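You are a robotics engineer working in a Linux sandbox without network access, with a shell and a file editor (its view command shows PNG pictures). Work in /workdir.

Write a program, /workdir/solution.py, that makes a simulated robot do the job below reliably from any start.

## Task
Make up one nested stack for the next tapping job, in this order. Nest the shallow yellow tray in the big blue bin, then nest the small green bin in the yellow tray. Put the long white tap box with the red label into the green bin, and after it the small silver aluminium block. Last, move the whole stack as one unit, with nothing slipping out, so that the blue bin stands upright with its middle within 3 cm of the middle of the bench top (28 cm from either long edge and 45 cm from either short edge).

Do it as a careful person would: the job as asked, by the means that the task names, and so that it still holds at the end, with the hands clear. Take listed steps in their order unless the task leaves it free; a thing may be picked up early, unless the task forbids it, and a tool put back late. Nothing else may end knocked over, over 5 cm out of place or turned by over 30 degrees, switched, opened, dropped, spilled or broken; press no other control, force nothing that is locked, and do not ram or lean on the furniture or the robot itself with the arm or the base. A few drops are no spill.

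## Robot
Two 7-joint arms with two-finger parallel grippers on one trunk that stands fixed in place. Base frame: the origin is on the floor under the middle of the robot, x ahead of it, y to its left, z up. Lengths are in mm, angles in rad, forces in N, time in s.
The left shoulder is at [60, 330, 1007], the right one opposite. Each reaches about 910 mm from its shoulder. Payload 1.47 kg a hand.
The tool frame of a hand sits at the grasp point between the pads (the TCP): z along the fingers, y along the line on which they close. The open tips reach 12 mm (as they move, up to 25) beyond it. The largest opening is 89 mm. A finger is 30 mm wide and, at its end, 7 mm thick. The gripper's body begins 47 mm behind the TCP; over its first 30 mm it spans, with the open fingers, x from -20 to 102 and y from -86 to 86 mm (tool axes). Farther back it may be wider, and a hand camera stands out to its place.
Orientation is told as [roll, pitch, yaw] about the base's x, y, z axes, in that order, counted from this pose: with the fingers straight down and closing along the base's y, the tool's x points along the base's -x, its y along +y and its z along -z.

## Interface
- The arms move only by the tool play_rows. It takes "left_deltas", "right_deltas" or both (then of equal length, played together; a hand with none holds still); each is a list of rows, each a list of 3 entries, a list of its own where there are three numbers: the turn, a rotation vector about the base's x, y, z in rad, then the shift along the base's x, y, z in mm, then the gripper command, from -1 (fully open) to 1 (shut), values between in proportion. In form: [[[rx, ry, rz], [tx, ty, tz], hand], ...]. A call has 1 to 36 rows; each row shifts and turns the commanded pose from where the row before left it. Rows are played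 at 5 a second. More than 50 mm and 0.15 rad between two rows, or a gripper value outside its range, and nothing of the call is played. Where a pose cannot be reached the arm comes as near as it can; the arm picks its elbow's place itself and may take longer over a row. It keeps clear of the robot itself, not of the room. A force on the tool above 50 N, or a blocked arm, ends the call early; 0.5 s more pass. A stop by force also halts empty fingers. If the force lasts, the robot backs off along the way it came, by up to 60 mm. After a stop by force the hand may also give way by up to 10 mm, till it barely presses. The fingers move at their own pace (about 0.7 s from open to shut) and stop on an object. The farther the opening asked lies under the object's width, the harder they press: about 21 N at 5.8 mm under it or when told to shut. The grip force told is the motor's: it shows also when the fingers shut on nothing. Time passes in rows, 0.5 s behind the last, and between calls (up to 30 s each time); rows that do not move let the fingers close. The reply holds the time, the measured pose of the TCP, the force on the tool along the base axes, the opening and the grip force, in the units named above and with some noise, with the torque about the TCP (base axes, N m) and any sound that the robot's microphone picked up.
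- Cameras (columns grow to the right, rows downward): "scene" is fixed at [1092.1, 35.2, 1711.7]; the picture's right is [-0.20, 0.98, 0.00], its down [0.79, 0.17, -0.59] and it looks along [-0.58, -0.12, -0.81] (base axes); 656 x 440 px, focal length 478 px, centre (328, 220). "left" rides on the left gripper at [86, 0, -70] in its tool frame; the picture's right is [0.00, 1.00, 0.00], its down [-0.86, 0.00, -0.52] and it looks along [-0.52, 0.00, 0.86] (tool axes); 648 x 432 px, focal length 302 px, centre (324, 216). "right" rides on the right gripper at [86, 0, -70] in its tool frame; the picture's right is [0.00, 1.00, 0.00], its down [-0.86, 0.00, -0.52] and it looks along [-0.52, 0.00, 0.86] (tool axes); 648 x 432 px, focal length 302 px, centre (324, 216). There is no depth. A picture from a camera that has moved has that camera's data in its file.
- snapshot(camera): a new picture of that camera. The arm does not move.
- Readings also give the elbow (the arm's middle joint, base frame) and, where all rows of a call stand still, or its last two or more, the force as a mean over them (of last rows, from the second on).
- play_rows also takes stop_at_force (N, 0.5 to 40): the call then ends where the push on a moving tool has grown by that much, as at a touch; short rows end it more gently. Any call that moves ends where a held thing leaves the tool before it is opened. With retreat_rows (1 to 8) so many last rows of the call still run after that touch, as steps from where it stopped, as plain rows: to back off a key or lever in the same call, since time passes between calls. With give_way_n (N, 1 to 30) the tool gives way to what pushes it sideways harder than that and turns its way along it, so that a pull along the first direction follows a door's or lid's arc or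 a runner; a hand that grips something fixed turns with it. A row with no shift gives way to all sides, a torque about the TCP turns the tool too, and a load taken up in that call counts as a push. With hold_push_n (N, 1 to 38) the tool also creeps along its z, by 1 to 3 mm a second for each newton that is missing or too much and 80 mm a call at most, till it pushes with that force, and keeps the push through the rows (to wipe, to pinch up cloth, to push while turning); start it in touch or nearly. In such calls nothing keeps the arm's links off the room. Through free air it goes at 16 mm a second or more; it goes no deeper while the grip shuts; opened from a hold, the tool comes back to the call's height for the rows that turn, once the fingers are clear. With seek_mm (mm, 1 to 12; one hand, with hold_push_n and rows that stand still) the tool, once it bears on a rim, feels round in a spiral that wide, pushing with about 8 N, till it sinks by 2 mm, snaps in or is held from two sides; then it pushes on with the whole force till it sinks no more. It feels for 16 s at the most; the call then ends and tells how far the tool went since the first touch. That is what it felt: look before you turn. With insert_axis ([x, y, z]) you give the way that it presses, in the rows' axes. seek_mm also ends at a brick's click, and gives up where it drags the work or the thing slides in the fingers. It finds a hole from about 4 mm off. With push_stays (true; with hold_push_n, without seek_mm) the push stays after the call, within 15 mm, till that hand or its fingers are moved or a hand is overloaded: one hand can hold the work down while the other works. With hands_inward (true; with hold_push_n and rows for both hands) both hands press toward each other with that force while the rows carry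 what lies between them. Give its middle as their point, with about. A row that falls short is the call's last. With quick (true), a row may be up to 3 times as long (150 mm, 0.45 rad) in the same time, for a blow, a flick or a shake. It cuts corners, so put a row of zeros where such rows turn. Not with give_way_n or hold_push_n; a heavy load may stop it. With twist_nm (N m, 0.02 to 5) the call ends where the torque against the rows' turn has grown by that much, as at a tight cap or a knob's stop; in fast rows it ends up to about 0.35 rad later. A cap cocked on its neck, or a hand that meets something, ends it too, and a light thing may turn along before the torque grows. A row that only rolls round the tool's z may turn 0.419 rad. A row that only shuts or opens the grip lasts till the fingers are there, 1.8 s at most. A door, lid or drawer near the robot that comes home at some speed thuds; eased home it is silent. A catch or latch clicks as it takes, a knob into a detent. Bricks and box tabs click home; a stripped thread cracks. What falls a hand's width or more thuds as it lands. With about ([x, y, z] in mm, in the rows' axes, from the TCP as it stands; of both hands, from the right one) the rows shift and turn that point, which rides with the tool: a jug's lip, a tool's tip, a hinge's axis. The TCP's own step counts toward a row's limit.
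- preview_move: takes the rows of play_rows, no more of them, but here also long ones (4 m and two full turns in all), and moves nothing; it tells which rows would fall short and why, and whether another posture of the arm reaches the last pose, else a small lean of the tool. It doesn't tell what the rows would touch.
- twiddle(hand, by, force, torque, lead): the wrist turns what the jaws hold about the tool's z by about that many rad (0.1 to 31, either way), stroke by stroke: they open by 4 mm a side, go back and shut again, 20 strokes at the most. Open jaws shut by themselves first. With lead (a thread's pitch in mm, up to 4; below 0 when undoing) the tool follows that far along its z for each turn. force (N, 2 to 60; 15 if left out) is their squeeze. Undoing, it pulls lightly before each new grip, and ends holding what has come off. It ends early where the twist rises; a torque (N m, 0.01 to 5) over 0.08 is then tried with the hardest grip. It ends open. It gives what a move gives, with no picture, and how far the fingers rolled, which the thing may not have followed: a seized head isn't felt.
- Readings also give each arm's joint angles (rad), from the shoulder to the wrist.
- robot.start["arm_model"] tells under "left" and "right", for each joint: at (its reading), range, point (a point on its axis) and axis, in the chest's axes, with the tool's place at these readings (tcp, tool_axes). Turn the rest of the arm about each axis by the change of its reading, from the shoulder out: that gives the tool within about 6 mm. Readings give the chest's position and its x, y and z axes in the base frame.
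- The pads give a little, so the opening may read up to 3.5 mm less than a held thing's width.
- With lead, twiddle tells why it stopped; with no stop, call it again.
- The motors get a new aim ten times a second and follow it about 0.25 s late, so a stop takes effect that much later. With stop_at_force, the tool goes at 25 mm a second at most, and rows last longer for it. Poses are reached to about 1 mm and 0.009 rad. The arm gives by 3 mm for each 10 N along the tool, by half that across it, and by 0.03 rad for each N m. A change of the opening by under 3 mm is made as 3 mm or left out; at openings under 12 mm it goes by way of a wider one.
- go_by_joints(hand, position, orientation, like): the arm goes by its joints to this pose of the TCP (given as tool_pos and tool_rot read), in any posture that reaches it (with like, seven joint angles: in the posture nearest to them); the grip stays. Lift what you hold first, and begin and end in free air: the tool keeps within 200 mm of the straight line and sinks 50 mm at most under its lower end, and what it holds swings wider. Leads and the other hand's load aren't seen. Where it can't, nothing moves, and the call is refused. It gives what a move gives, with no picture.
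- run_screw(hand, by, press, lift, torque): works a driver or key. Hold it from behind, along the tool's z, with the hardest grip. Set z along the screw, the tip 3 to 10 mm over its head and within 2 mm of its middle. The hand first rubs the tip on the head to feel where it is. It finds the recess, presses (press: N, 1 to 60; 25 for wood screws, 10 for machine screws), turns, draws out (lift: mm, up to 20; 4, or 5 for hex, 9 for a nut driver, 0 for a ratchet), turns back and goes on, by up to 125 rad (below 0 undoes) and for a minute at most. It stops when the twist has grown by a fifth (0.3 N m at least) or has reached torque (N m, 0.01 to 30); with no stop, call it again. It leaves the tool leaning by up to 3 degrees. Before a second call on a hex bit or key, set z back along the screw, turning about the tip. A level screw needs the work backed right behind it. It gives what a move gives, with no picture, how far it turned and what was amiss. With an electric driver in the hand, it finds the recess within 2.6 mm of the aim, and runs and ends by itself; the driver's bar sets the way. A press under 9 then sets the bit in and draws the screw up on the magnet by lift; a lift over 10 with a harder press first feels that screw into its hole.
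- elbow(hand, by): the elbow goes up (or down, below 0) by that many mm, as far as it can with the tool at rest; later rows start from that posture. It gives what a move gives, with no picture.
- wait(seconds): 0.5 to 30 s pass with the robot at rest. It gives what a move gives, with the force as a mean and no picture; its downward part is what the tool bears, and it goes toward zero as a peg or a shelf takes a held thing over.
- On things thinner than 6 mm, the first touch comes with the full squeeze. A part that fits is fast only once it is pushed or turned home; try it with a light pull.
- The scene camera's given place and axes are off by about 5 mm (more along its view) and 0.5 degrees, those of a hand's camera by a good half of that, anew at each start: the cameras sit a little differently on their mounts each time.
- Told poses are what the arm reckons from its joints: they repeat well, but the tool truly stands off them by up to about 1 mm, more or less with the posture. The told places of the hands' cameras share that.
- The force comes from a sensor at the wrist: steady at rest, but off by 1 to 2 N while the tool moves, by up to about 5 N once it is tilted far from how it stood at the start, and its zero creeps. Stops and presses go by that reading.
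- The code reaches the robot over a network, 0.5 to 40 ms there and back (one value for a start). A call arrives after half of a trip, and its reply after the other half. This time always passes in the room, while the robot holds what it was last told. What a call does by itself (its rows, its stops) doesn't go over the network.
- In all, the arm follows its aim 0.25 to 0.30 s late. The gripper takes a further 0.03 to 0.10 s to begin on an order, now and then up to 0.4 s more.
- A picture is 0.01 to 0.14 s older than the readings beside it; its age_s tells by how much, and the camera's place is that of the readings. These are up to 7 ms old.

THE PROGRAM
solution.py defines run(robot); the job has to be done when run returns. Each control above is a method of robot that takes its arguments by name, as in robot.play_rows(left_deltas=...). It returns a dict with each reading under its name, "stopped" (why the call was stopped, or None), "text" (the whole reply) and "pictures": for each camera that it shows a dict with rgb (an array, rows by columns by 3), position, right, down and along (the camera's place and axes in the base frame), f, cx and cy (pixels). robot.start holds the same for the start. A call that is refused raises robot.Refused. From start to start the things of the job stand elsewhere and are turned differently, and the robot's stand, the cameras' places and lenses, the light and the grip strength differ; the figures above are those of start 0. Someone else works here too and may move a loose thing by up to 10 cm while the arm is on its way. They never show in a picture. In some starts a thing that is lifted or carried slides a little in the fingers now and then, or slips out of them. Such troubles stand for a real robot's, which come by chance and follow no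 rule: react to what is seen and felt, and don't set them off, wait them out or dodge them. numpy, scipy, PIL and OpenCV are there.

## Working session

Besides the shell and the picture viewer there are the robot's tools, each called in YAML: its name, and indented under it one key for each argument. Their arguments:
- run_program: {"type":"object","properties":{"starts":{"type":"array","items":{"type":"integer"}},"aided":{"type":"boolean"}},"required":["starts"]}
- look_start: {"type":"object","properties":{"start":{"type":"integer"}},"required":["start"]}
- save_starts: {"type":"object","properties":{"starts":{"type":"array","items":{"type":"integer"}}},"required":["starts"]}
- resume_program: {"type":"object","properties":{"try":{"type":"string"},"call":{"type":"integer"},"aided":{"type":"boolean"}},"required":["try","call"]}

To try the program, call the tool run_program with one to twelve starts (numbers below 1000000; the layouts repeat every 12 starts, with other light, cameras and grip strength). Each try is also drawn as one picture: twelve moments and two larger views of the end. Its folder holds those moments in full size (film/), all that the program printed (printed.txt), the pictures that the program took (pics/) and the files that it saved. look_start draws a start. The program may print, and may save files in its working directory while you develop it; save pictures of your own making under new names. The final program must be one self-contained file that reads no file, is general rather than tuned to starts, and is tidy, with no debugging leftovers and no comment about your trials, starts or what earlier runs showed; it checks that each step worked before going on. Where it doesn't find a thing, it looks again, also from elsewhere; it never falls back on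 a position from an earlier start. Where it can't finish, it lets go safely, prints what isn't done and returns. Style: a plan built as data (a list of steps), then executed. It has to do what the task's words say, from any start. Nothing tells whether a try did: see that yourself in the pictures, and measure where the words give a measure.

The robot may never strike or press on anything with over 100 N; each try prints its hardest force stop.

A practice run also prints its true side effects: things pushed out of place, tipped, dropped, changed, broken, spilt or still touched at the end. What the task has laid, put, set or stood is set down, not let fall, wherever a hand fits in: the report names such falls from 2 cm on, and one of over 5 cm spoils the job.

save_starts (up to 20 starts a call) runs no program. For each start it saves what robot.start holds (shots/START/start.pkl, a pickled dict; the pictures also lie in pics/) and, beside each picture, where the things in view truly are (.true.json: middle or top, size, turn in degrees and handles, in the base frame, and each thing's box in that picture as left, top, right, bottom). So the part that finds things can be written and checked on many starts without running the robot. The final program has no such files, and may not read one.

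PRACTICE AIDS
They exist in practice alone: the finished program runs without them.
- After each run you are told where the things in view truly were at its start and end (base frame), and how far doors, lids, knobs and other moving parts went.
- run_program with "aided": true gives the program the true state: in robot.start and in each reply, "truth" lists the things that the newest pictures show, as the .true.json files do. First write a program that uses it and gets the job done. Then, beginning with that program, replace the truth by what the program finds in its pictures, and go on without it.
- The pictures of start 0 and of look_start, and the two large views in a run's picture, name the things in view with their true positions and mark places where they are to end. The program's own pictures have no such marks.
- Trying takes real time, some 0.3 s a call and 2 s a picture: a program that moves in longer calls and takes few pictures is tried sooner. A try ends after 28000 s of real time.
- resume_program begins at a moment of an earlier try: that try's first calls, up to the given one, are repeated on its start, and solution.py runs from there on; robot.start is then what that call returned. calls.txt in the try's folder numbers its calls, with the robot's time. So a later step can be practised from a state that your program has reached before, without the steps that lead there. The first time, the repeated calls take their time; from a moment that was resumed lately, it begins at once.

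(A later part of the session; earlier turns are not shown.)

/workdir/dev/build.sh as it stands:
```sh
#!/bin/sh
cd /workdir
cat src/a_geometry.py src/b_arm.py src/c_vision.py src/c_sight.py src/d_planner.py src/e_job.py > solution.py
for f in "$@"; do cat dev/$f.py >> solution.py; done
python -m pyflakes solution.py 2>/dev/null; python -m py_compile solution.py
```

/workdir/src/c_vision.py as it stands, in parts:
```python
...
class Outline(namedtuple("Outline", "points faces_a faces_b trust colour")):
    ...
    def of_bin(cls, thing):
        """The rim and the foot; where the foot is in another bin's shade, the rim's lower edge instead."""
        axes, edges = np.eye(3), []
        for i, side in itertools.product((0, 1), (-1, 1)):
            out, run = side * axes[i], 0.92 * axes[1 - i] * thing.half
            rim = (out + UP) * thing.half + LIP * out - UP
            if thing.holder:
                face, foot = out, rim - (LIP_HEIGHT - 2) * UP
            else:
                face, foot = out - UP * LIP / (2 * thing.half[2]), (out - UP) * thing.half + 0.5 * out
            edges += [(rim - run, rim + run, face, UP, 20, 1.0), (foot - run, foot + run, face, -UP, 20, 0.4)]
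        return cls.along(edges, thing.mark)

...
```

```bash
cd /workdir && cat src/e_job.py
```

```text
# ---------------------------------------------------------------- the job

# Where the cameras go to look over the bench: (distance ahead, distance aside, height, the hand's lean).
SURVEYS = [
    [(400, 240, 470, 20), (650, 240, 470, 26)],
    [(330, 130, 500, 20), (520, 330, 440, 26), (690, 130, 420, 30)],
]


class Job:
    """Carries out the plan: it works at the first step that is not seen to hold, until all do."""

    def __init__(self, robot):
        readings = dict(robot.start)
        self.arms = [Arm(robot, side, readings) for side in ("left", "right")]
        self.things = {name: Thing(name, **data) for name, data in THINGS.items()}
        self.bench = Thing("bench top", BENCH_SIZE)
        self.bench.pose = pose_of(BENCH_SOUGHT) @ turn("z", 90)
        self.sight = Sight(robot, self.arms, self.things, self.bench)
        self.planner = Planner(self.arms, self.things, self.bench)
        self.inspected = False

    # -- moving about

    def clear(self, arm):
        arm.rise(self.bench.top() + HOVER)

    def park(self, arm):
        spot = arm.shoulder + (220, 270 * arm.outward, 70)
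        if np.linalg.norm(arm.pose[:3, 3] - spot) > 20:
            self.clear(arm)
            arm.move(pose_of(spot) @ turn("z", 180) @ FINGERS_DOWN)

    def use(self, arm):
        """Get the other arm out of this one's way."""
        for other in self.arms:
            if other is not arm:
                self.park(other)
        self.clear(arm)

    def spread_arms(self):
        """Bring a hand that has reached across back to its own side, for work with both."""
        middle = np.mean([arm.shoulder[1] for arm in self.arms])
        for arm in self.arms:
            self.clear(arm)
            if arm.outward * (arm.pose[1, 3] - middle) < 0:
                self.park(arm)

    # -- finding things

    def view_from_above(self, point, offset=(0, 0), height=330):
        """Take a picture of a point with the hand that gets above it more easily."""
        target = np.array([point[0] + offset[0], point[1] + offset[1], self.bench.top()])
        options = []
        for arm, yaw, lean, back in itertools.product(self.arms, range(0, 360, 45), (0, 15, 30), (0, 60, 120, 200)):
            tool = turn("z", yaw) @ FINGERS_DOWN @ turn("y", lean)
            sight_line = tool[:3, :3] @ (-0.35, 0, 0.94)
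            inward = (arm.shoulder - target) * (1, 1, 0)
            eye = target + height * sight_line / sight_line[2] + back * inward / np.linalg.norm(inward)
            tool = pose_of(eye) @ tool @ pose_of(-arm.mount[:3, 3])
            if arm.reaches(tool):
                effort = distance(arm.pose, tool) / 400 + degrees_between(arm.pose, tool) / 120
                options.append((back / 20 + abs(lean - 20) / 15 + effort, arm, tool))
        if not options:
            raise Trouble("no hand can look there")
        _, arm, tool = min(options, key=lambda option: option[0])
        self.use(arm)
        arm.opening = FULL_OPENING
        arm.move(tool)
        return self.sight.look(arm)

    def find(self, thing, views=()):
        """Bring the thing's pose up to date, from the given pictures or new ones; else it counts as lost."""
        if views and self.sight.review(views, thing):
            return
        if thing.pose is not None:
            views = [self.view_from_above(thing.pose[:3, 3])]
            self.sight.review(views)
            if self.sight.locate(thing, views, needed=SURE):
                return
            for offset in ((-70, 100), (-70, -100), (60, 0)):
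                views = [views[-1], self.view_from_above(thing.pose[:3, 3], offset)]
                if self.sight.locate(thing, views, anyhow=True):
                    return
        thing.pose = thing.holder = None

    # -- taking and setting down

    def approach(self, thing, grasps):
        """Bring open hands to just above their grasps, checking on the way that all is as planned."""
        planned = thing.pose
        for stage in ("hover", "near"):
            for arm, grasp in grasps.items():
                near = standoff(thing.pose @ grasp.approach, thing)
                arm.opening = grasp.opening
                arm.move(self.planner.hover(near) if stage == "hover" else near)
            if not self.sight.review([self.sight.look(arm) for arm in grasps], thing):
                raise Trouble(f"the {thing.name} is not where it was")
            if distance(planned, thing.pose) > 10 or degrees_between(planned, thing.pose) > 6:
                raise Trouble(f"the {thing.name} has moved")
            if not all(self.planner.has_room(thing, grasp, clearance=1) for grasp in grasps.values()):
                raise Trouble(f"there is too little room beside the {thing.name}")
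        for arm, grasp in grasps.items():
            arm.settle(standoff(thing.pose @ grasp.approach, thing))

    def take(self, thing, grasps):
        self.approach(thing, grasps)
        for arm, grasp in grasps.items():
            if arm.move(thing.pose @ grasp.approach, step=10, touch=6):
                raise Trouble(f"the fingers met something on their way to the {thing.name}")
        for arm, grasp in grasps.items():
            arm.grip(0)
            arm.held, arm.grasp = thing, grasp
            if not arm.has_hold() or arm.width > grasp.width + 6:
                arm.held = None
                raise Trouble(f"the fingers did not shut on the {thing.name}")

    def lift(self, arm):
        """Raise the held thing until it passes over everything else."""
        thing = arm.held
        thing.pose, thing.holder = arm.pose @ inverse(arm.grasp.hold), None
        arm.move(self.planner.carried(thing, thing.pose) @ arm.grasp.hold, step=20)

    def lower(self, arm, place):
        """Let the held thing down onto its place; tells whether it got there before it touched."""
        goal = place @ arm.grasp.hold
        arm.move(shift(z=-4) @ goal, step=10, touch=5)
        return arm.pose[2, 3] < goal[2, 3] + 6

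    def let_go(self, arms):
        for arm in arms:
            arm.held = None
            arm.grip(arm.width + RELEASE + 1)
        for arm in arms:
            arm.move(shift(z=30) @ arm.pose, step=10)
            self.clear(arm)

    def carry(self, thing, transfer, container):
        """Take the thing and set it down: in the container, or without one at the transfer's place."""
        arm, place, planner = transfer.arm, transfer.place, self.planner
        self.use(arm)
        self.take(thing, {arm: transfer.grasp})
        self.lift(arm)
        for _ in range(ATTEMPTS):
            arm.settle(planner.carried(thing, place) @ arm.grasp.hold, step=25)
            view = self.sight.look(arm)
            if not arm.has_hold():
                raise Trouble(f"the {thing.name} has left the fingers")
            self.sight.check_hold(arm, view)
            if not self.sight.review([view], *([container] if container else [])):
                raise Trouble(f"the {container.name} is not where it was", container)
            place = planner.place_for_held(arm, planner.places_in(thing, container) if container else [Place(0, place)])
            if place is None:
                raise Trouble(f"the {thing.name} cannot be set down as it is held")
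            above = planner.carried(thing, place) @ arm.grasp.hold
            if distance(arm.pose, above) < 10 and degrees_between(arm.pose, above) < 5:
                arm.settle(above)
                if self.lower(arm, place):
                    thing.pose, thing.holder = place, container
                    self.let_go([arm])
                    return self.sight.look(arm)
        raise Trouble(f"the {thing.name} does not go down to its place")

    def recover(self):
        """After trouble: set down what is still held, a single thing on a free spot, and get the hands clear."""
        shut = [arm for arm in self.arms if arm.opening == 0]
        for arm in shut:
            arm.grip(0)
            if arm.held:
                self.sight.relocate(arm.held, arm.pose @ inverse(arm.grasp.hold))
                arm.held = arm.held if arm.has_hold() else None
        for arm in [arm for arm in shut if arm.held][:1]:
            thing = arm.held
            if not self.contents(thing):
                self.lift(arm)
                place = self.planner.place_for_held(arm, self.planner.places_on_bench(thing))
                if place is not None:
                    arm.settle(self.planner.carried(thing, place) @ arm.grasp.hold, step=25)
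                thing.pose = arm.pose @ inverse(arm.grasp.hold)
            drop = thing.pose[2, 3] - thing.rise(thing.pose) - self.bench.top() + 3
            play({each: line(each.pose, shift(z=-drop) @ each.pose, drop / 12) for each in shut if each.held}, touch=6)
            self.sight.relocate(thing, arm.pose @ inverse(arm.grasp.hold))
        self.let_go(shut)
        for arm in self.arms:
            self.clear(arm)

    # -- what the steps check

    def contents(self, container):
        return [thing for thing in self.things.values() if thing.holder is container]

    def missing(self):
        return [thing for thing in self.things.values() if thing.pose is None]

    def off_centre(self, stack):
        return (self.bench.pose[:3, 3] - stack.pose[:3, 3]) * (1, 1, 0)

    def all_found(self):
        return not self.missing()

    def is_in(self, thing, container):
        """A thing is to lie flat on the bin's floor, unless it is inside and cannot be taken again."""
        if thing.lies_in(container) or not thing.is_inside(container):
            return thing.lies_in(container)
        if thing.wall:
            return bool(self.contents(thing))
        return not self.planner.transfer(thing, self.planner.places_in(thing, container))

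    def leaves_room(self, thing, container, newcomer):
        across = thing.hull(inverse(container.pose) @ thing.pose).corners()[0][:, 1]
        free = container.half[1] - container.wall + max(across.min(), -across.max())
        return newcomer.is_inside(container) or free > 2 * newcomer.half[1] + 19

    def is_centred(self, stack):
        return np.linalg.norm(self.off_centre(stack)) < 12

    def is_inspected(self, _stack):
        return self.inspected

    # -- what the steps do

    def survey(self):
        """Look over the whole bench with both hands, until it and all the things are found."""
        for stations in SURVEYS:
            self.spread_arms()
            views = []
            for (ahead, aside, height, lean), arm in itertools.product(stations, self.arms):
                eye = (ahead, self.bench.pose[1, 3] + aside * arm.outward, self.bench.top() + height)
                arm.opening = FULL_OPENING
                arm.move(pose_of(eye) @ turn("z", 180) @ FINGERS_DOWN @ turn("y", lean) @ pose_of(-arm.mount[:3, 3]))
                views.append(self.sight.look(arm))
            for arm in self.arms:
                self.sight.calibrate(arm, views)
            if self.sight.locate_bench(views):
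                self.sight.review(views, *self.missing())
                for thing in self.missing():
                    self.sight.locate(thing, views, anyhow=True)
            if self.all_found():
                return
        raise Trouble("not found: " + ", ".join(thing.name for thing in self.missing()))

    def put(self, thing, container):
        """Move the thing into the bin, or first to a free spot on the bench if no one grasp serves."""
        places = self.planner.places_in(thing, container)
        direct = self.planner.transfer(thing, places)
        transfer = direct or self.planner.by_way_of_bench(thing, places)
        if not transfer:
            raise Trouble(f"no grasp brings the {thing.name} into the {container.name}")
        self.find(thing, [self.carry(thing, transfer, container if direct else None)])

    def make_room(self, thing, container, _newcomer):
        """Slide the thing against the nearer long wall of its bin."""
        push = self.planner.push_to_wall(thing, container)
        if not push:
            raise Trouble(f"no hand gets beside the {thing.name}")
        arm, start, end = push
        self.use(arm)
        arm.opening = PUSH_OPENING
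        arm.settle(self.planner.hover(start))
        planned = container.pose
        if not self.sight.review([self.sight.look(arm)], container) or distance(planned, container.pose) > 6:
            raise Trouble(f"the {container.name} is not where it was", container)
        start, end = (container.pose @ inverse(planned) @ pose for pose in (start, end))
        arm.settle(at_height(start, container.top() + 45))
        if arm.move(start, step=10, touch=5):
            raise Trouble(f"the fingers met something beside the {thing.name}")
        arm.move(end, step=4, touch=8)
        local = inverse(container.pose) @ thing.pose
        at_wall = np.sign(local[1, 3]) * (container.half[1] - container.wall - thing.half[1] - 0.5)
        thing.pose = container.pose @ shift(local[0, 3], at_wall, local[2, 3])
        arm.move(line(end, start, step=6)[0])
        self.clear(arm)
        arm.grip(FULL_OPENING)
        self.find(thing, [self.sight.look(arm)])

    def centre(self, stack):
        """Carry the stack just off the bench to its middle; if only one hand reaches, slide it there."""
        grasps = self.planner.stack_grasps(stack, pose_of(self.off_centre(stack)) @ stack.pose)
        if not grasps:
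            raise Trouble(f"no hand reaches the {stack.name}")
        if len(grasps) == 2:
            self.spread_arms()
        else:
            self.use(*grasps)
        self.take(stack, grasps)
        offset = self.off_centre(stack)
        ways = [(12 * UP, 4, None), (offset, 15, None), (-13 * UP, 3, 8)] if len(grasps) == 2 else [(offset, 8, None)]
        for way, step, touch in ways:
            play({arm: line(arm.pose, pose_of(way) @ arm.pose, step) for arm in grasps}, touch)
        self.sight.relocate(stack, pose_of(offset) @ stack.pose)
        self.let_go(grasps)
        self.find(stack, [self.sight.look(arm) for arm in grasps])

    def inspect(self, stack):
        """Look into the stack from above for every thing, save a bin that is hidden between two others."""
        views = [self.view_from_above(stack.pose[:3, 3])]
        for thing in self.things.values():
            if not (thing.holder and any(other.wall for other in self.contents(thing))):
                self.find(thing, views)
        self.inspected = True

    # -- carrying out the plan

    def things_of(self, step):
        return [self.things[name] for name in step.things]

    def undone(self):
        """The steps that are not seen to hold, in their order."""
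        for step in PLAN:
            things = self.things_of(step)
            if any(thing.pose is None for thing in things) or not getattr(self, step.check)(*things):
                yield step

    def regroup(self, doubted):
        """Get the hands empty and clear, and look for the doubted things again; tells whether that went."""
        for _ in range(3):
            try:
                self.recover()
                for thing in doubted:
                    self.find(thing)
                return True
            except Trouble as trouble:
                print(f"While getting clear: {trouble}")
        return False

    def work(self):
        tries = Counter()
        while (step := next(self.undone(), None)) and tries[step] < ATTEMPTS:
            tries[step] += 1
            self.inspected = False
            try:
                getattr(self, step.action)(*self.things_of(step))
            except Trouble as trouble:
                print(f"While trying to {step.goal}: {trouble}")
                if not self.regroup([*trouble.doubted, *self.things_of(step)[:1]]):
                    return

    def retire(self):
        try:
            self.recover()
            for arm in self.arms:
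                self.park(arm)
        except Trouble as trouble:
            print(f"While getting clear: {trouble}")


def run(robot):
    job = Job(robot)
    job.work()
    job.retire()
    undone = [step.goal for step in job.undone()]
    print("Not done: " + "; ".join(undone) if undone else "The stack is made up and stands in the middle of the bench.")
```

```bash
cd /workdir && cat dev/t13.py && cat dev/pr.sh && cat dev/show.py && ls runs | tail -30
```

```text
from vdata import *
M=pickle.load(open('mounts.pkl','rb')); R={}
for d in runs():
    L=load(d); arms={s:FakeArm(s) for s in ('left','right')}
    for s in arms: arms[s].mount=M[d][s]
    for l in L[4:]:
        v=mkview(l,arms[l['side']]); T=mkthings(l); S=Sight(None,[],T,None)
        for n in ('yellow tray','green bin'):
            t=T[n]
            if TRUE[n] not in l['now'] or not t.holder: continue
            S.screen([v],t); o=Outline.of(t); i,pl,st,px=edge_planes(o,v,t.pose,5)
            m=(pl[:,:3]*transform(t.pose,o.points[i])).sum(1)+pl[:,3]
            for k in (1.0,0.4): R.setdefault((n,k),[]).append(np.column_stack([m,st,pl[:,2]])[o.trust[i]==k])
for k,v in R.items():
    v=np.concatenate(v); g=v[v[:,1]>0.25]; print(k,len(v),len(g),np.percentile(g[:,0],[10,25,50,75,90]).round(2),np.median(g[:,2]).round(2))
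#!/bin/bash
# print the logs of the newest N runs
for d in $(ls -d /workdir/runs/* | sort -t/ -k4 -n | tail -$1); do echo "== $(basename $d)"; cut -c1-${2:-170} $d/dev.txt | grep -v "${3:-zzzz}"; done
# show.py run:pic:thing[:t|b] ...   draws the outline at the true (t) or believed (b) pose
from vdata import *
import vdata
def state(l):
    T={n:Thing(n,**d) for n,d in THINGS.items()}
    for n,(p,h,ho) in l['bel'].items(): T[n].pose=p; T[n].half=h; T[n].holder=ho and T[ho]
    a=FakeArm(l['side']); a.mount=l['mount']; a.pose=l['tool']
    if l['held']: a.held=T[l['held']]; a.held.pose=l['tool']@inverse(l['hold']); a.grasp=namedtuple('G','hold')(l['hold'])
    b=Thing('b',BENCH_SIZE); b.pose=l['bench']
    return View(l['pic'],a,Boxes(*l['hands'])),T,Sight(None,[a],T,b)
def getlog(r,c={}):
    if r not in c: c[r]=load(sorted(glob.glob('/workdir/runs/'+r))[-1])
    return c[r]
if __name__=='__main__':
    ims=[]
    for arg in sys.argv[1:]:
        r,i,n,*m=arg.split(':'); m=m[0] if m else 'b'; L=getlog(r); l=L[int(i)]; v,T,S=state(l)
        t=next(t for k,t in T.items() if k.startswith(n))
        if 'n' in m: t.pose,t.half,_=L[int(i)+1]['bel'][t.name]
        if 't' in m: t.pose=tpose(l['truth'][TRUE[t.name]])
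        S.screen([v],t); o=Outline.of(t); im=None
        if 'c' in m: im=(np.dstack([v.image(t.mark)]*3)*255).astype('u1')
        if t.pose is None: ims.append(v.rgb.astype('u1')); continue
        f=refine(o,[v],t.pose,(PINCHED if t.wall else GRIPPED) if l['held']==t.name else RESTING,v.tool if l['held']==t.name else None)
        im=draw(v,o,t.pose,im); cv2.putText(im,'%s s%.2f n%d'%(arg,f.support,f.seen),(5,15),0,.5,(255,255,255),2); ims.append(im)
    mont(ims,2)
002_start0
003_start0
004_start0
005_start0
006_start0
006_start3
007_start1
007_start2
007_start4
007_start5
007_start6
007_start7
008_start10
008_start11
008_start12
008_start13
008_start14
008_start15
008_start16
008_start17
008_start8
008_start9
009_start0
009_start1
```

```bash
cd /workdir && sed -i 's/face, foot = out, rim - (LIP_HEIGHT - 2) \* UP/face, foot = out, rim - (LIP_HEIGHT - 2) * UP - out/' src/c_vision.py && dev/build.sh && cd dev && python t13.py && (time python t9.py) 2>&1 | tail -30
```

```text
('yellow tray', 1.0) 5835 5412 [-0.5   0.07  0.66  1.22  1.68] 0.41
('yellow tray', 0.4) 5291 4669 [-0.28  0.22  0.79  1.39  1.99] -0.15
('green bin', 1.0) 8861 8774 [-1.12 -0.68 -0.17  0.44  0.97] 0.51
('green bin', 0.4) 5860 5025 [-2.19 -1.2  -0.36  0.46  1.28] -0.17
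0 blue b 8 72 sup [0.31 0.6  0.69 0.75] spread [6.1 8. ] xy [2.1 3.6 7.6] z [-0.1  0.2  0.9] yaw [0.3 0.8 1.4]
0 blue b 20 213 sup [0.23 0.68 0.82 0.84] spread [3.6 5.5] xy [1.3 3.2 6.5] z [-0.8  0.1  0.8] yaw [0.2 0.7 2.7]
0 blue b 40 99 sup [0.6  0.73 0.84 0.88] spread [1.6 3. ] xy [1.3 3.1 5.8] z [-1.1 -0.2  0.8] yaw [0.1 0.4 2.1]
0 yellow 8 35 sup [0.16 0.29 0.55 0.7 ] spread [8. 8.] xy [1.9 3.9 4.7] z [-0.2 -0.   0.5] yaw [0.3 0.8 1.4]
0 yellow 20 148 sup [0.   0.57 0.82 0.86] spread [1.5 2.8] xy [1.6 2.7 6.3] z [-0.2 -0.   0.2] yaw [0.2 0.5 1.6]
0 yellow 40 141 sup [0.47 0.86 0.9  0.92] spread [0.8 1. ] xy [1.  1.9 7.3] z [-2.  -0.3  1.7] yaw [0.2 0.5 1.1]
0 green  8 35 sup [0.28 0.57 0.67 0.72] spread [5.5 8. ] xy [2.4 3.8 6.6] z [-0.3  0.2  1. ] yaw [0.5 1.  1.9]
0 green  20 61 sup [0.44 0.67 0.82 0.86] spread [2.8 4.7] xy [2.4 4.3 6.2] z [-0.4  0.3  1.2] yaw [0.3 1.1 4.8]
0 green  40 258 sup [0.57 0.86 0.91 0.92] spread [0.9 1.7] xy [1.1 2.7 6.9] z [-0.9  0.1  1.3] yaw [0.3 0.6 1.2]
0 tap bo 8 56 sup [0.06 0.58 0.69 0.75] spread [7.2 8. ] xy [1.2 2.9 5.7] z [-0.3 -0.   0.3] yaw [0.2 0.6 0.9]
0 tap bo 20 100 sup [0.59 0.76 0.82 0.85] spread [2.1 5. ] xy [1.1 2.4 4. ] z [-0.1  0.5  0.9] yaw [0.3 0.7 1.7]
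0 tap bo 40 140 sup [0.57 0.74 0.85 0.89] spread [1.1 3.5] xy [0.9 2.2 5.2] z [-0.1  0.7  1.5] yaw [0.3 0.7 1.3]
0 alumin 8 8 sup [0.19 0.3  0.5  0.56] spread [6.5 7.9] xy [1.2 2.2 2.8] z [-0.3  0.1  0.3] yaw [0.5 0.7 0.7]
0 alumin 20 33 sup [0.4  0.53 0.78 0.83] spread [2.8 5.2] xy [1.1 2.7 3.9] z [-0.4  0.1  1.1] yaw [0.3 0.8 1.1]
0 alumin 40 207 sup [0.41 0.77 0.85 0.89] spread [1.7 3.6] xy [1.1 2.2 5. ] z [-0.3  0.7  1.4] yaw [0.3 0.6 1.9]
1 yellow 8 4 sup [0.41 0.42 0.46 0.57] spread [1.2 1.3] xy [1.6 1.7 1.8] z [-0.1  0.   0.2] yaw [0.3 0.5 0.6]
1 yellow 20 14 sup [0.29 0.37 0.64 0.71] spread [1.3 1.5] xy [1.3 2.6 5.5] z [-1.2  0.4  1.7] yaw [0.5 1.  1.2]
1 green  20 18 sup [0.57 0.61 0.64 0.8 ] spread [1.3 1.4] xy [1.3 2.  2.4] z [-1.1  0.6  1.2] yaw [0.4 0.7 1.5]
1 tap bo 40 18 sup [0.57 0.74 0.82 0.89] spread [0.9 1. ] xy [0.8 1.4 1.7] z [-0.1  0.6  1.1] yaw [0.1 0.5 1.2]
1 alumin 40 23 sup [0.84 0.86 0.88 0.92] spread [0.9 1.1] xy [0.7 1.1 1.8] z [-1.  -0.1  1.3] yaw [0.4 1.  1.5]

real	0m58.095s
user	0m54.882s
sys	0m1.574s
```

```bash
cd /workdir && dev/build.sh tail
```

```text
(no output)
```

run_program:
  starts: [1,2,3,4,5,6]
  aided: true

```text
start 1: the program ran to its end; ended at 215 s after 150 calls; force stops 0; side effects: none; picture: runs/010_start1/film.png
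truly, at the start (base frame, mm): nut tray middle [658.0, -247.0, 796.0], turned 70.0 degrees; parts bin middle [490.0, 138.0, 816.0], turned 90.0 degrees; pass bin middle [456.0, -141.0, 806.0], turned 0.0 degrees; yellow nut tray top [658.0, -247.0, 780.0], turned 70.0 degrees; tap box middle [343.0, 33.0, 787.0], turned -118.0 degrees; aluminium test block middle [690.0, 193.0, 788.0], turned 176.0 degrees; first spare bench top top [540.0, -160.0, 776.0], turned 90.0 degrees; tape measure middle [330.0, -540.0, 809.0], turned 0.0 degrees
truly, at the end (base frame, mm): nut tray middle [543.0, -148.0, 799.0], turned 90.0 degrees; parts bin middle [543.0, -159.0, 816.0], turned 90.0 degrees; pass bin middle [543.0, -147.0, 812.0], turned 89.0 degrees; yellow nut tray top [543.0, -148.0, 783.0], turned 90.0 degrees; tap box middle [506.0, -148.0, 796.0], turned -91.0 degrees; aluminium test block middle [557.0, -147.0, 797.0], turned 89.0 degrees; first spare bench top top [540.0, -160.0, 776.0], turned 90.0 degrees; tape measure middle [330.0, -540.0, 809.0], turned 0.0 degrees
truly, parts that move: first spare bench left drawer slides from 0 (shut) to 380 (open) mm: 0 at the start, 0 to 0 on the way, 0 at the end; first spare bench right drawer slides from 0 (shut) to 380 (open) mm: 0 at the start, 0 to 0 on the way, 0 at the end

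start 2: the program ran to its end; ended at 223 s after 153 calls; force stops 0; side effects: none; picture: runs/010_start2/film.png
truly, at the start (base frame, mm): nut tray middle [600.0, -210.0, 796.0], turned 90.0 degrees; parts bin middle [447.0, 189.0, 816.0], turned 90.0 degrees; pass bin middle [315.0, -162.0, 806.0], turned -23.0 degrees; yellow nut tray top [600.0, -210.0, 780.0], turned 90.0 degrees; tap box middle [284.0, -19.0, 787.0], turned -5.0 degrees; aluminium test block middle [646.0, 40.0, 788.0], turned 54.0 degrees; first spare bench top top [490.0, -160.0, 776.0], turned 90.0 degrees; tape measure middle [280.0, -540.0, 809.0], turned 0.0 degrees
truly, at the end (base frame, mm): nut tray middle [488.0, -145.0, 799.0], turned 90.0 degrees; parts bin middle [489.0, -157.0, 816.0], turned 90.0 degrees; pass bin middle [489.0, -146.0, 812.0], turned 90.0 degrees; yellow nut tray top [488.0, -145.0, 783.0], turned 90.0 degrees; tap box middle [527.0, -148.0, 796.0], turned 90.0 degrees; aluminium test block middle [475.0, -146.0, 797.0], turned 90.0 degrees; first spare bench top top [490.0, -160.0, 776.0], turned 90.0 degrees; tape measure middle [280.0, -540.0, 809.0], turned 0.0 degrees
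truly, parts that move: first spare bench left drawer slides from 0 (shut) to 380 (open) mm: 0 at the start, 0 to 0 on the way, 0 at the end; first spare bench right drawer slides from 0 (shut) to 380 (open) mm: 0 at the start, 0 to 0 on the way, 0 at the end

start 3: the program ran to its end; ended at 281 s after 185 calls; force stops 0; side effects: none; picture: runs/010_start3/film.png
truly, at the start (base frame, mm): nut tray middle [742.0, -245.0, 796.0], turned -120.0 degrees; parts bin middle [655.0, 159.0, 816.0], turned 90.0 degrees; pass bin middle [459.0, -151.0, 806.0], turned 175.0 degrees; yellow nut tray top [742.0, -245.0, 780.0], turned -120.0 degrees; tap box middle [363.0, 56.0, 787.0], turned 73.0 degrees; aluminium test block middle [793.0, -39.0, 788.0], turned 26.0 degrees; first spare bench top top [590.0, -160.0, 776.0], turned 90.0 degrees; tape measure middle [380.0, -540.0, 809.0], turned 0.0 degrees
truly, at the end (base frame, mm): nut tray middle [591.0, -150.0, 799.0], turned -90.0 degrees; parts bin middle [590.0, -161.0, 816.0], turned 90.0 degrees; pass bin middle [592.0, -149.0, 812.0], turned -90.0 degrees; yellow nut tray top [591.0, -150.0, 783.0], turned -90.0 degrees; tap box middle [554.0, -150.0, 796.0], turned 90.0 degrees; aluminium test block middle [608.0, -150.0, 797.0], turned 90.0 degrees; first spare bench top top [590.0, -160.0, 776.0], turned 90.0 degrees; tape measure middle [380.0, -540.0, 809.0], turned 0.0 degrees
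truly, parts that move: first spare bench right drawer slides from 0 (shut) to 380 (open) mm: 0 at the start, 0 to 0 on the way, 0 at the end; first spare bench right door latch turns from 0 (shut) to 90 (open) degrees: 0 at the start, 0 to 0 on the way, 0 at the end

start 4: the program ran to its end; ended at 240 s after 159 calls; force stops 0; side effects: none; picture: runs/010_start4/film.png
truly, at the start (base frame, mm): nut tray middle [720.0, -230.0, 796.0], turned -113.0 degrees; parts bin middle [408.0, 202.0, 816.0], turned 90.0 degrees; pass bin middle [469.0, -191.0, 806.0], turned -85.0 degrees; yellow nut tray top [720.0, -230.0, 780.0], turned -113.0 degrees; tap box middle [470.0, -21.0, 787.0], turned -7.0 degrees; aluminium test block middle [674.0, 9.0, 788.0], turned 49.0 degrees; first spare bench top top [590.0, -160.0, 776.0], turned 90.0 degrees; tape measure middle [380.0, -540.0, 809.0], turned 0.0 degrees
truly, at the end (base frame, mm): nut tray middle [590.0, -152.0, 799.0], turned -90.0 degrees; parts bin middle [591.0, -162.0, 816.0], turned 90.0 degrees; pass bin middle [592.0, -153.0, 812.0], turned -90.0 degrees; yellow nut tray top [590.0, -152.0, 783.0], turned -90.0 degrees; tap box middle [630.0, -153.0, 796.0], turned 90.0 degrees; aluminium test block middle [579.0, -153.0, 797.0], turned 90.0 degrees; first spare bench top top [590.0, -160.0, 776.0], turned 90.0 degrees; tape measure middle [380.0, -540.0, 809.0], turned 0.0 degrees

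start 5: the program ran to its end; ended at 245 s after 171 calls; force stops 0; side effects: none; picture: runs/010_start5/film.png
truly, at the start (base frame, mm): nut tray middle [650.0, -160.0, 796.0], turned 90.0 degrees; parts bin middle [610.0, 246.0, 816.0], turned 90.0 degrees; pass bin middle [407.0, -125.0, 806.0], turned -27.0 degrees; yellow nut tray top [650.0, -160.0, 780.0], turned 90.0 degrees; tap box middle [448.0, 274.0, 787.0], turned 37.0 degrees; aluminium test block middle [785.0, 37.0, 788.0], turned -169.0 degrees; first spare bench top top [540.0, -110.0, 776.0], turned 90.0 degrees; tape measure middle [330.0, -490.0, 809.0], turned 0.0 degrees
truly, at the end (base frame, mm): nut tray middle [541.0, -115.0, 799.0], turned 90.0 degrees; parts bin middle [541.0, -106.0, 816.0], turned 90.0 degrees; pass bin middle [543.0, -116.0, 812.0], turned 89.0 degrees; yellow nut tray top [541.0, -115.0, 783.0], turned 90.0 degrees; tap box middle [580.0, -117.0, 796.0], turned 89.0 degrees; aluminium test block middle [528.0, -116.0, 797.0], turned 89.0 degrees; first spare bench top top [540.0, -110.0, 776.0], turned 90.0 degrees; tape measure middle [330.0, -490.0, 809.0], turned 0.0 degrees
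truly, parts that move: first spare bench right drawer slides from 0 (shut) to 380 (open) mm: 0 at the start, 0 to 0 on the way, 0 at the end; first spare bench left drawer slides from 0 (shut) to 380 (open) mm: 0 at the start, 0 to 0 on the way, 0 at the end; first spare bench right door latch turns from 0 (shut) to 90 (open) degrees: 0 at the start, 0 to 0 on the way, 0 at the end

start 6: the program ran to its end; ended at 212 s after 150 calls; force stops 0; side effects: none; picture: runs/010_start6/film.png
truly, at the start (base frame, mm): nut tray middle [661.0, -194.0, 796.0], turned 44.0 degrees; parts bin middle [538.0, 192.0, 816.0], turned 90.0 degrees; pass bin middle [337.0, -111.0, 806.0], turned -75.0 degrees; yellow nut tray top [661.0, -194.0, 780.0], turned 44.0 degrees; tap box middle [334.0, 188.0, 787.0], turned 144.0 degrees; aluminium test block middle [727.0, 108.0, 788.0], turned -133.0 degrees; first spare bench top top [540.0, -110.0, 776.0], turned 90.0 degrees; tape measure middle [330.0, -490.0, 809.0], turned 0.0 degrees
truly, at the end (base frame, mm): nut tray middle [544.0, -97.0, 799.0], turned 90.0 degrees; parts bin middle [543.0, -109.0, 816.0], turned 90.0 degrees; pass bin middle [544.0, -97.0, 812.0], turned -90.0 degrees; yellow nut tray top [544.0, -97.0, 783.0], turned 90.0 degrees; tap box middle [506.0, -98.0, 796.0], turned 90.0 degrees; aluminium test block middle [559.0, -98.0, 797.0], turned -90.0 degrees; first spare bench top top [540.0, -110.0, 776.0], turned 90.0 degrees; tape measure middle [330.0, -490.0, 809.0], turned 0.0 degrees
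truly, parts that move: first spare bench left drawer slides from 0 (shut) to 380 (open) mm: 0 at the start, 0 to 0 on the way, 0 at the end; first spare bench right drawer slides from 0 (shut) to 380 (open) mm: 0 at the start, 0 to 0 on the way, 0 at the end; first spare bench right door latch turns from 0 (shut) to 90 (open) degrees: 0 at the start, 0 to 0 on the way, 0 at the end
```

```bash
cd /workdir && dev/pr.sh 6 170
```

```text
== 010_start1
carry yellow tray right cost 1.6 lean 0 to blue bin [10.  0.] t 20.9 pic 4
carry green bin left cost 1.2 lean 0 to yellow tray [0. 0.] t 58.3 pic 8
carry tap box left cost 2.3 lean 10 to green bin [ 0. -4.] t 92.2 pic 12
carry aluminium block left cost 0.0 lean 0 to green bin [ -0. -16.] t 137.5 pic 18
  above [ 542. -159.  816.] () pic 28
The stack is made up and stands in the middle of the bench.
cpu 11 pics 29
== 010_start2
   ERR  tap box [11.3 -1.9  2. ] 0.7 tilt 0 pic 3
carry yellow tray right cost 1.6 lean 0 to blue bin [10. -0.] t 20.9 pic 4
carry green bin left cost 1.2 lean 0 to yellow tray [0. 0.] t 57.4 pic 8
carry tap box left cost 0.0 lean 0 to green bin [0. 6.] t 91.9 pic 12
   moved tap box [295. -21. 787.] -> [284. -19. 788.] 0 tilt 0 pic 12
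While trying to put the tap box into the green bin: the tap box has moved
  above [284. -19. 788.] () pic 13
carry tap box left cost 0.0 lean 0 to green bin [0. 6.] t 101.5 pic 14
   ERR  blue bin [ 1.6  3.8 -0.1] 0.6 tilt 0 pic 18
carry aluminium block left cost 0.0 lean 0 to green bin [  0. -16.] t 143.0 pic 20
  above [ 489. -159.  817.] () pic 30
The stack is made up and stands in the middle of the bench.
cpu 14 pics 31
== 010_start3
carry yellow tray right cost 2.6 lean 10 to blue bin [10. -0.] t 20.6 pic 4
   moved yellow tray [ 742. -247.  797.] -> [ 714. -188.  797.] 0 tilt 0 pic 5
While trying to nest the yellow tray in the blue bin: the yellow tray has moved
  above [ 714. -188.  797.] () pic 6
carry yellow tray right cost 2.6 lean 10 to blue bin [10. -0.] t 42.0 pic 7
carry green bin left cost 1.2 lean 0 to yellow tray [0. 0.] t 70.1 pic 11
carry tap box left cost 0.0 lean 0 to green bin [-0.  6.] t 106.0 pic 15
carry aluminium block right cost 3.9 lean 30 to None [429. -15.] t 152.2 pic 21
carry aluminium block left cost 0.0 lean 0 to green bin [  0. -16.] t 189.4 pic 25
  above [ 590. -161.  817.] () pic 35
The stack is made up and stands in the middle of the bench.
cpu 14 pics 36
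== 010_start4
carry yellow tray right cost 1.6 lean 0 to blue bin [10.  0.] t 21.1 pic 4
   moved yellow tray [ 720. -231.  795.] -> [ 754. -180.  795.] 0 tilt 0 pic 5
While trying to nest the yellow tray in the blue bin: the yellow tray has moved
  above [ 754. -180.  795.] () pic 6
carry yellow tray right cost 1.6 lean 0 to blue bin [10.  0.] t 40.8 pic 7
carry green bin left cost 1.2 lean 0 to yellow tray [0. 0.] t 70.3 pic 11
carry tap box left cost 0.0 lean 0 to green bin [ 0. -6.] t 106.3 pic 15
carry aluminium block left cost 1.0 lean 10 to green bin [ 0. 16.] t 156.8 pic 21
  above [ 590. -163.  816.] () pic 31
The stack is made up and stands in the middle of the bench.
cpu 12 pics 32
== 010_start5
   ERR  tap box [1.3 0.1 1.2] -2.0 tilt 0 pic 3
   ERR  aluminium block [-0.8 -0.4  1.9] -2.3 tilt 0 pic 3
carry yellow tray left cost 2.6 lean 10 to blue bin [-10.   0.] t 21.6 pic 4
carry green bin left cost 1.2 lean 0 to yellow tray [0. 0.] t 61.1 pic 8
carry tap box left cost 0.0 lean 0 to green bin [0. 6.] t 90.0 pic 12
carry aluminium block left cost 3.0 lean 30 to None [434.  -9.] t 134.4 pic 18
carry aluminium block left cost 0.0 lean 0 to green bin [  0. -16.] t 163.4 pic 22
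  above [ 541. -109.  818.] () pic 32
The stack is made up and stands in the middle of the bench.
cpu 14 pics 33
== 010_start6
carry yellow tray right cost 1.6 lean 0 to blue bin [10.  0.] t 20.8 pic 4
carry green bin left cost 1.2 lean 0 to yellow tray [0. 0.] t 57.7 pic 8
carry tap box left cost 0.0 lean 0 to green bin [0. 6.] t 92.7 pic 12
carry aluminium block left cost 1.0 lean 10 to green bin [  0. -16.] t 135.2 pic 18
  above [ 543. -109.  817.] () pic 28
The stack is made up and stands in the middle of the bench.
cpu 11 pics 29
```

run_program:
  starts: [7,8,9,10,11,24,25,26]
  aided: true

```text
start 7: the program ran to its end; ended at 260 s after 177 calls; force stops 0; side effects: none; picture: runs/011_start7/film.png
truly, at the start (base frame, mm): nut tray middle [713.0, -227.0, 796.0], turned 81.0 degrees; parts bin middle [473.0, 190.0, 816.0], turned 90.0 degrees; pass bin middle [363.0, -225.0, 806.0], turned -134.0 degrees; yellow nut tray top [713.0, -227.0, 780.0], turned 81.0 degrees; tap box middle [331.0, 129.0, 787.0], turned 67.0 degrees; aluminium test block middle [791.0, 216.0, 788.0], turned 8.0 degrees; first spare bench top top [540.0, -160.0, 776.0], turned 90.0 degrees; tape measure middle [330.0, -540.0, 809.0], turned 0.0 degrees
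truly, at the end (base frame, mm): nut tray middle [545.0, -145.0, 799.0], turned 90.0 degrees; parts bin middle [543.0, -157.0, 816.0], turned 90.0 degrees; pass bin middle [546.0, -146.0, 812.0], turned -90.0 degrees; yellow nut tray top [545.0, -145.0, 783.0], turned 90.0 degrees; tap box middle [584.0, -148.0, 796.0], turned 90.0 degrees; aluminium test block middle [531.0, -146.0, 797.0], turned -90.0 degrees; first spare bench top top [540.0, -160.0, 776.0], turned 90.0 degrees; tape measure middle [330.0, -540.0, 809.0], turned 0.0 degrees
truly, parts that move: first spare bench left drawer slides from 0 (shut) to 380 (open) mm: 0 at the start, 0 to 0 on the way, 0 at the end; first spare bench right drawer slides from 0 (shut) to 380 (open) mm: 0 at the start, 0 to 0 on the way, 0 at the end

start 8: the program ran to its end; ended at 218 s after 152 calls; force stops 0; side effects: none; picture: runs/011_start8/film.png
truly, at the start (base frame, mm): nut tray middle [650.0, -262.0, 796.0], turned -74.0 degrees; parts bin middle [522.0, 121.0, 816.0], turned 90.0 degrees; pass bin middle [370.0, -202.0, 806.0], turned -106.0 degrees; yellow nut tray top [650.0, -262.0, 780.0], turned -74.0 degrees; tap box middle [300.0, 114.0, 787.0], turned -157.0 degrees; aluminium test block middle [746.0, 212.0, 788.0], turned 137.0 degrees; first spare bench top top [540.0, -160.0, 776.0], turned 90.0 degrees; tape measure middle [330.0, -540.0, 809.0], turned 0.0 degrees
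truly, at the end (base frame, mm): nut tray middle [539.0, -151.0, 799.0], turned -90.0 degrees; parts bin middle [537.0, -161.0, 816.0], turned 90.0 degrees; pass bin middle [541.0, -150.0, 812.0], turned -90.0 degrees; yellow nut tray top [539.0, -151.0, 783.0], turned -90.0 degrees; tap box middle [579.0, -152.0, 796.0], turned -91.0 degrees; aluminium test block middle [524.0, -151.0, 797.0], turned 89.0 degrees; first spare bench top top [540.0, -160.0, 776.0], turned 90.0 degrees; tape measure middle [330.0, -540.0, 809.0], turned 0.0 degrees
truly, parts that move: first spare bench right drawer slides from 0 (shut) to 380 (open) mm: 0 at the start, 0 to 0 on the way, 0 at the end

start 9: the program ran to its end; ended at 286 s after 186 calls; force stops 0; side effects: none; picture: runs/011_start9/film.png
truly, at the start (base frame, mm): nut tray middle [600.0, -160.0, 796.0], turned 90.0 degrees; parts bin middle [565.0, 214.0, 816.0], turned 90.0 degrees; pass bin middle [387.0, -150.0, 806.0], turned -50.0 degrees; yellow nut tray top [600.0, -160.0, 780.0], turned 90.0 degrees; tap box middle [305.0, 134.0, 787.0], turned -47.0 degrees; aluminium test block middle [708.0, -49.0, 788.0], turned -86.0 degrees; first spare bench top top [490.0, -110.0, 776.0], turned 90.0 degrees
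truly, at the end (base frame, mm): nut tray middle [495.0, -94.0, 799.0], turned 92.0 degrees; parts bin middle [494.0, -108.0, 816.0], turned 90.0 degrees; pass bin middle [496.0, -94.0, 812.0], turned -88.0 degrees; yellow nut tray top [495.0, -94.0, 783.0], turned 92.0 degrees; tap box middle [459.0, -95.0, 796.0], turned -87.0 degrees; aluminium test block middle [512.0, -92.0, 797.0], turned -87.0 degrees; first spare bench top top [490.0, -110.0, 776.0], turned 90.0 degrees; tape measure middle [280.0, -490.0, 809.0], turned 0.0 degrees
truly, parts that move: first spare bench left drawer slides from 0 (shut) to 380 (open) mm: 0 at the start, 0 to 0 on the way, 0 at the end; first spare bench right drawer slides from 0 (shut) to 380 (open) mm: 0 at the start, 0 to 0 on the way, 0 at the end
solution.py:699: RuntimeWarning: overflow encountered in multiply
  apart = 2 * cv2.distanceTransform((~shown).astype(np.uint8), cv2.DIST_L2, 3)

start 10: the program ran to its end; ended at 226 s after 154 calls; force stops 0; side effects: none; picture: runs/011_start10/film.png
truly, at the start (base frame, mm): nut tray middle [766.0, -237.0, 796.0], turned -52.0 degrees; parts bin middle [582.0, 122.0, 816.0], turned 90.0 degrees; pass bin middle [478.0, -199.0, 806.0], turned 78.0 degrees; yellow nut tray top [766.0, -237.0, 780.0], turned -52.0 degrees; tap box middle [367.0, 239.0, 787.0], turned -34.0 degrees; aluminium test block middle [803.0, 244.0, 788.0], turned 54.0 degrees; first spare bench top top [590.0, -160.0, 776.0], turned 90.0 degrees
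truly, at the end (base frame, mm): nut tray middle [587.0, -154.0, 799.0], turned 90.0 degrees; parts bin middle [594.0, -160.0, 816.0], turned 90.0 degrees; pass bin middle [588.0, -152.0, 812.0], turned 90.0 degrees; yellow nut tray top [587.0, -154.0, 783.0], turned 90.0 degrees; tap box middle [551.0, -152.0, 796.0], turned -90.0 degrees; aluminium test block middle [606.0, -152.0, 797.0], turned 91.0 degrees; first spare bench top top [590.0, -160.0, 776.0], turned 90.0 degrees; tape measure middle [380.0, -540.0, 809.0], turned 0.0 degrees
truly, parts that move: first spare bench left drawer slides from 0 (shut) to 380 (open) mm: 0 at the start, 0 to 0 on the way, 0 at the end; first spare bench right drawer slides from 0 (shut) to 380 (open) mm: 0 at the start, 0 to 0 on the way, 0 at the end

start 11: the program ran to its end; ended at 231 s after 154 calls; force stops 0; side effects: none; picture: runs/011_start11/film.png
truly, at the start (base frame, mm): nut tray middle [747.0, -160.0, 796.0], turned -50.0 degrees; parts bin middle [418.0, 294.0, 816.0], turned 90.0 degrees; pass bin middle [439.0, -100.0, 806.0], turned -153.0 degrees; yellow nut tray top [747.0, -160.0, 780.0], turned -50.0 degrees; tap box middle [327.0, 96.0, 787.0], turned -88.0 degrees; aluminium test block middle [651.0, 8.0, 788.0], turned -93.0 degrees; first spare bench top top [590.0, -60.0, 776.0], turned 90.0 degrees; tape measure middle [380.0, -440.0, 809.0], turned 0.0 degrees
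truly, at the end (base frame, mm): nut tray middle [584.0, -58.0, 799.0], turned 90.0 degrees; parts bin middle [591.0, -58.0, 816.0], turned 90.0 degrees; pass bin middle [584.0, -58.0, 812.0], turned -89.0 degrees; yellow nut tray top [584.0, -58.0, 783.0], turned 90.0 degrees; tap box middle [547.0, -59.0, 796.0], turned -89.0 degrees; aluminium test block middle [601.0, -57.0, 797.0], turned -89.0 degrees; first spare bench top top [590.0, -60.0, 776.0], turned 90.0 degrees; tape measure middle [380.0, -440.0, 809.0], turned 0.0 degrees
truly, parts that move: first spare bench left drawer slides from 0 (shut) to 380 (open) mm: 0 at the start, 0 to 0 on the way, 0 at the end; first spare bench right drawer slides from 0 (shut) to 380 (open) mm: 0 at the start, 0 to 0 on the way, 0 at the end

start 24: the program ran to its end; ended at 228 s after 146 calls; force stops 0; side effects: none; picture: runs/011_start24/film.png
truly, at the start (base frame, mm): nut tray middle [673.0, -171.0, 796.0], turned 73.0 degrees; parts bin middle [444.0, 248.0, 816.0], turned 90.0 degrees; pass bin middle [400.0, -140.0, 806.0], turned 90.0 degrees; yellow nut tray top [673.0, -171.0, 780.0], turned 73.0 degrees; tap box middle [262.0, -84.0, 787.0], turned 133.0 degrees; aluminium test block middle [676.0, -4.0, 788.0], turned 132.0 degrees; first spare bench top top [490.0, -110.0, 776.0], turned 90.0 degrees; tape measure middle [280.0, -490.0, 809.0], turned 0.0 degrees
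truly, at the end (base frame, mm): nut tray middle [491.0, -98.0, 799.0], turned 90.0 degrees; parts bin middle [490.0, -108.0, 816.0], turned 90.0 degrees; pass bin middle [493.0, -98.0, 812.0], turned 89.0 degrees; yellow nut tray top [491.0, -98.0, 783.0], turned 90.0 degrees; tap box middle [530.0, -98.0, 796.0], turned -91.0 degrees; aluminium test block middle [477.0, -98.0, 797.0], turned 90.0 degrees; first spare bench top top [490.0, -110.0, 776.0], turned 90.0 degrees; tape measure middle [280.0, -490.0, 809.0], turned 0.0 degrees
truly, parts that move: first spare bench left drawer slides from 0 (shut) to 380 (open) mm: 0 at the start, 0 to 0 on the way, 0 at the end; first spare bench right drawer slides from 0 (shut) to 380 (open) mm: 0 at the start, 0 to 0 on the way, 0 at the end; first spare bench left door latch turns from 0 (shut) to 90 (open) degrees: 0 at the start, 0 to 0 on the way, 0 at the end; first spare bench right door latch turns from 0 (shut) to 90 (open) degrees: 0 at the start, 0 to 0 on the way, 0 at the end

start 25: the program ran to its end; ended at 323 s after 217 calls; force stops 0; side effects: none; picture: runs/011_start25/film.png
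truly, at the start (base frame, mm): nut tray middle [658.0, -247.0, 796.0], turned 70.0 degrees; parts bin middle [490.0, 138.0, 816.0], turned 90.0 degrees; pass bin middle [456.0, -141.0, 806.0], turned 0.0 degrees; yellow nut tray top [658.0, -247.0, 780.0], turned 70.0 degrees; tap box middle [343.0, 33.0, 787.0], turned -118.0 degrees; aluminium test block middle [690.0, 193.0, 788.0], turned 176.0 degrees; first spare bench top top [540.0, -160.0, 776.0], turned 90.0 degrees
truly, at the end (base frame, mm): nut tray middle [541.0, -141.0, 799.0], turned 90.0 degrees; parts bin middle [540.0, -155.0, 816.0], turned 90.0 degrees; pass bin middle [544.0, -142.0, 812.0], turned 89.0 degrees; yellow nut tray top [541.0, -141.0, 783.0], turned 90.0 degrees; tap box middle [582.0, -143.0, 796.0], turned -91.0 degrees; aluminium test block middle [528.0, -143.0, 797.0], turned 90.0 degrees; first spare bench top top [540.0, -160.0, 776.0], turned 90.0 degrees; tape measure middle [330.0, -540.0, 809.0], turned 0.0 degrees
truly, parts that move: first spare bench right drawer slides from 0 (shut) to 380 (open) mm: 0 at the start, 0 to 0 on the way, 0 at the end

start 26: the program ran to its end; ended at 234 s after 160 calls; force stops 0; side effects: none; picture: runs/011_start26/film.png
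truly, at the start (base frame, mm): nut tray middle [600.0, -210.0, 796.0], turned 90.0 degrees; parts bin middle [447.0, 189.0, 816.0], turned 90.0 degrees; pass bin middle [315.0, -162.0, 806.0], turned -23.0 degrees; yellow nut tray top [600.0, -210.0, 780.0], turned 90.0 degrees; tap box middle [284.0, -19.0, 787.0], turned -5.0 degrees; aluminium test block middle [646.0, 40.0, 788.0], turned 54.0 degrees; first spare bench top top [490.0, -160.0, 776.0], turned 90.0 degrees
truly, at the end (base frame, mm): nut tray middle [493.0, -144.0, 799.0], turned 91.0 degrees; parts bin middle [494.0, -154.0, 816.0], turned 91.0 degrees; pass bin middle [495.0, -144.0, 812.0], turned 91.0 degrees; yellow nut tray top [493.0, -144.0, 783.0], turned 91.0 degrees; tap box middle [533.0, -142.0, 796.0], turned 91.0 degrees; aluminium test block middle [480.0, -144.0, 797.0], turned 91.0 degrees; first spare bench top top [490.0, -160.0, 776.0], turned 90.0 degrees; tape measure middle [280.0, -540.0, 809.0], turned 0.0 degrees
```

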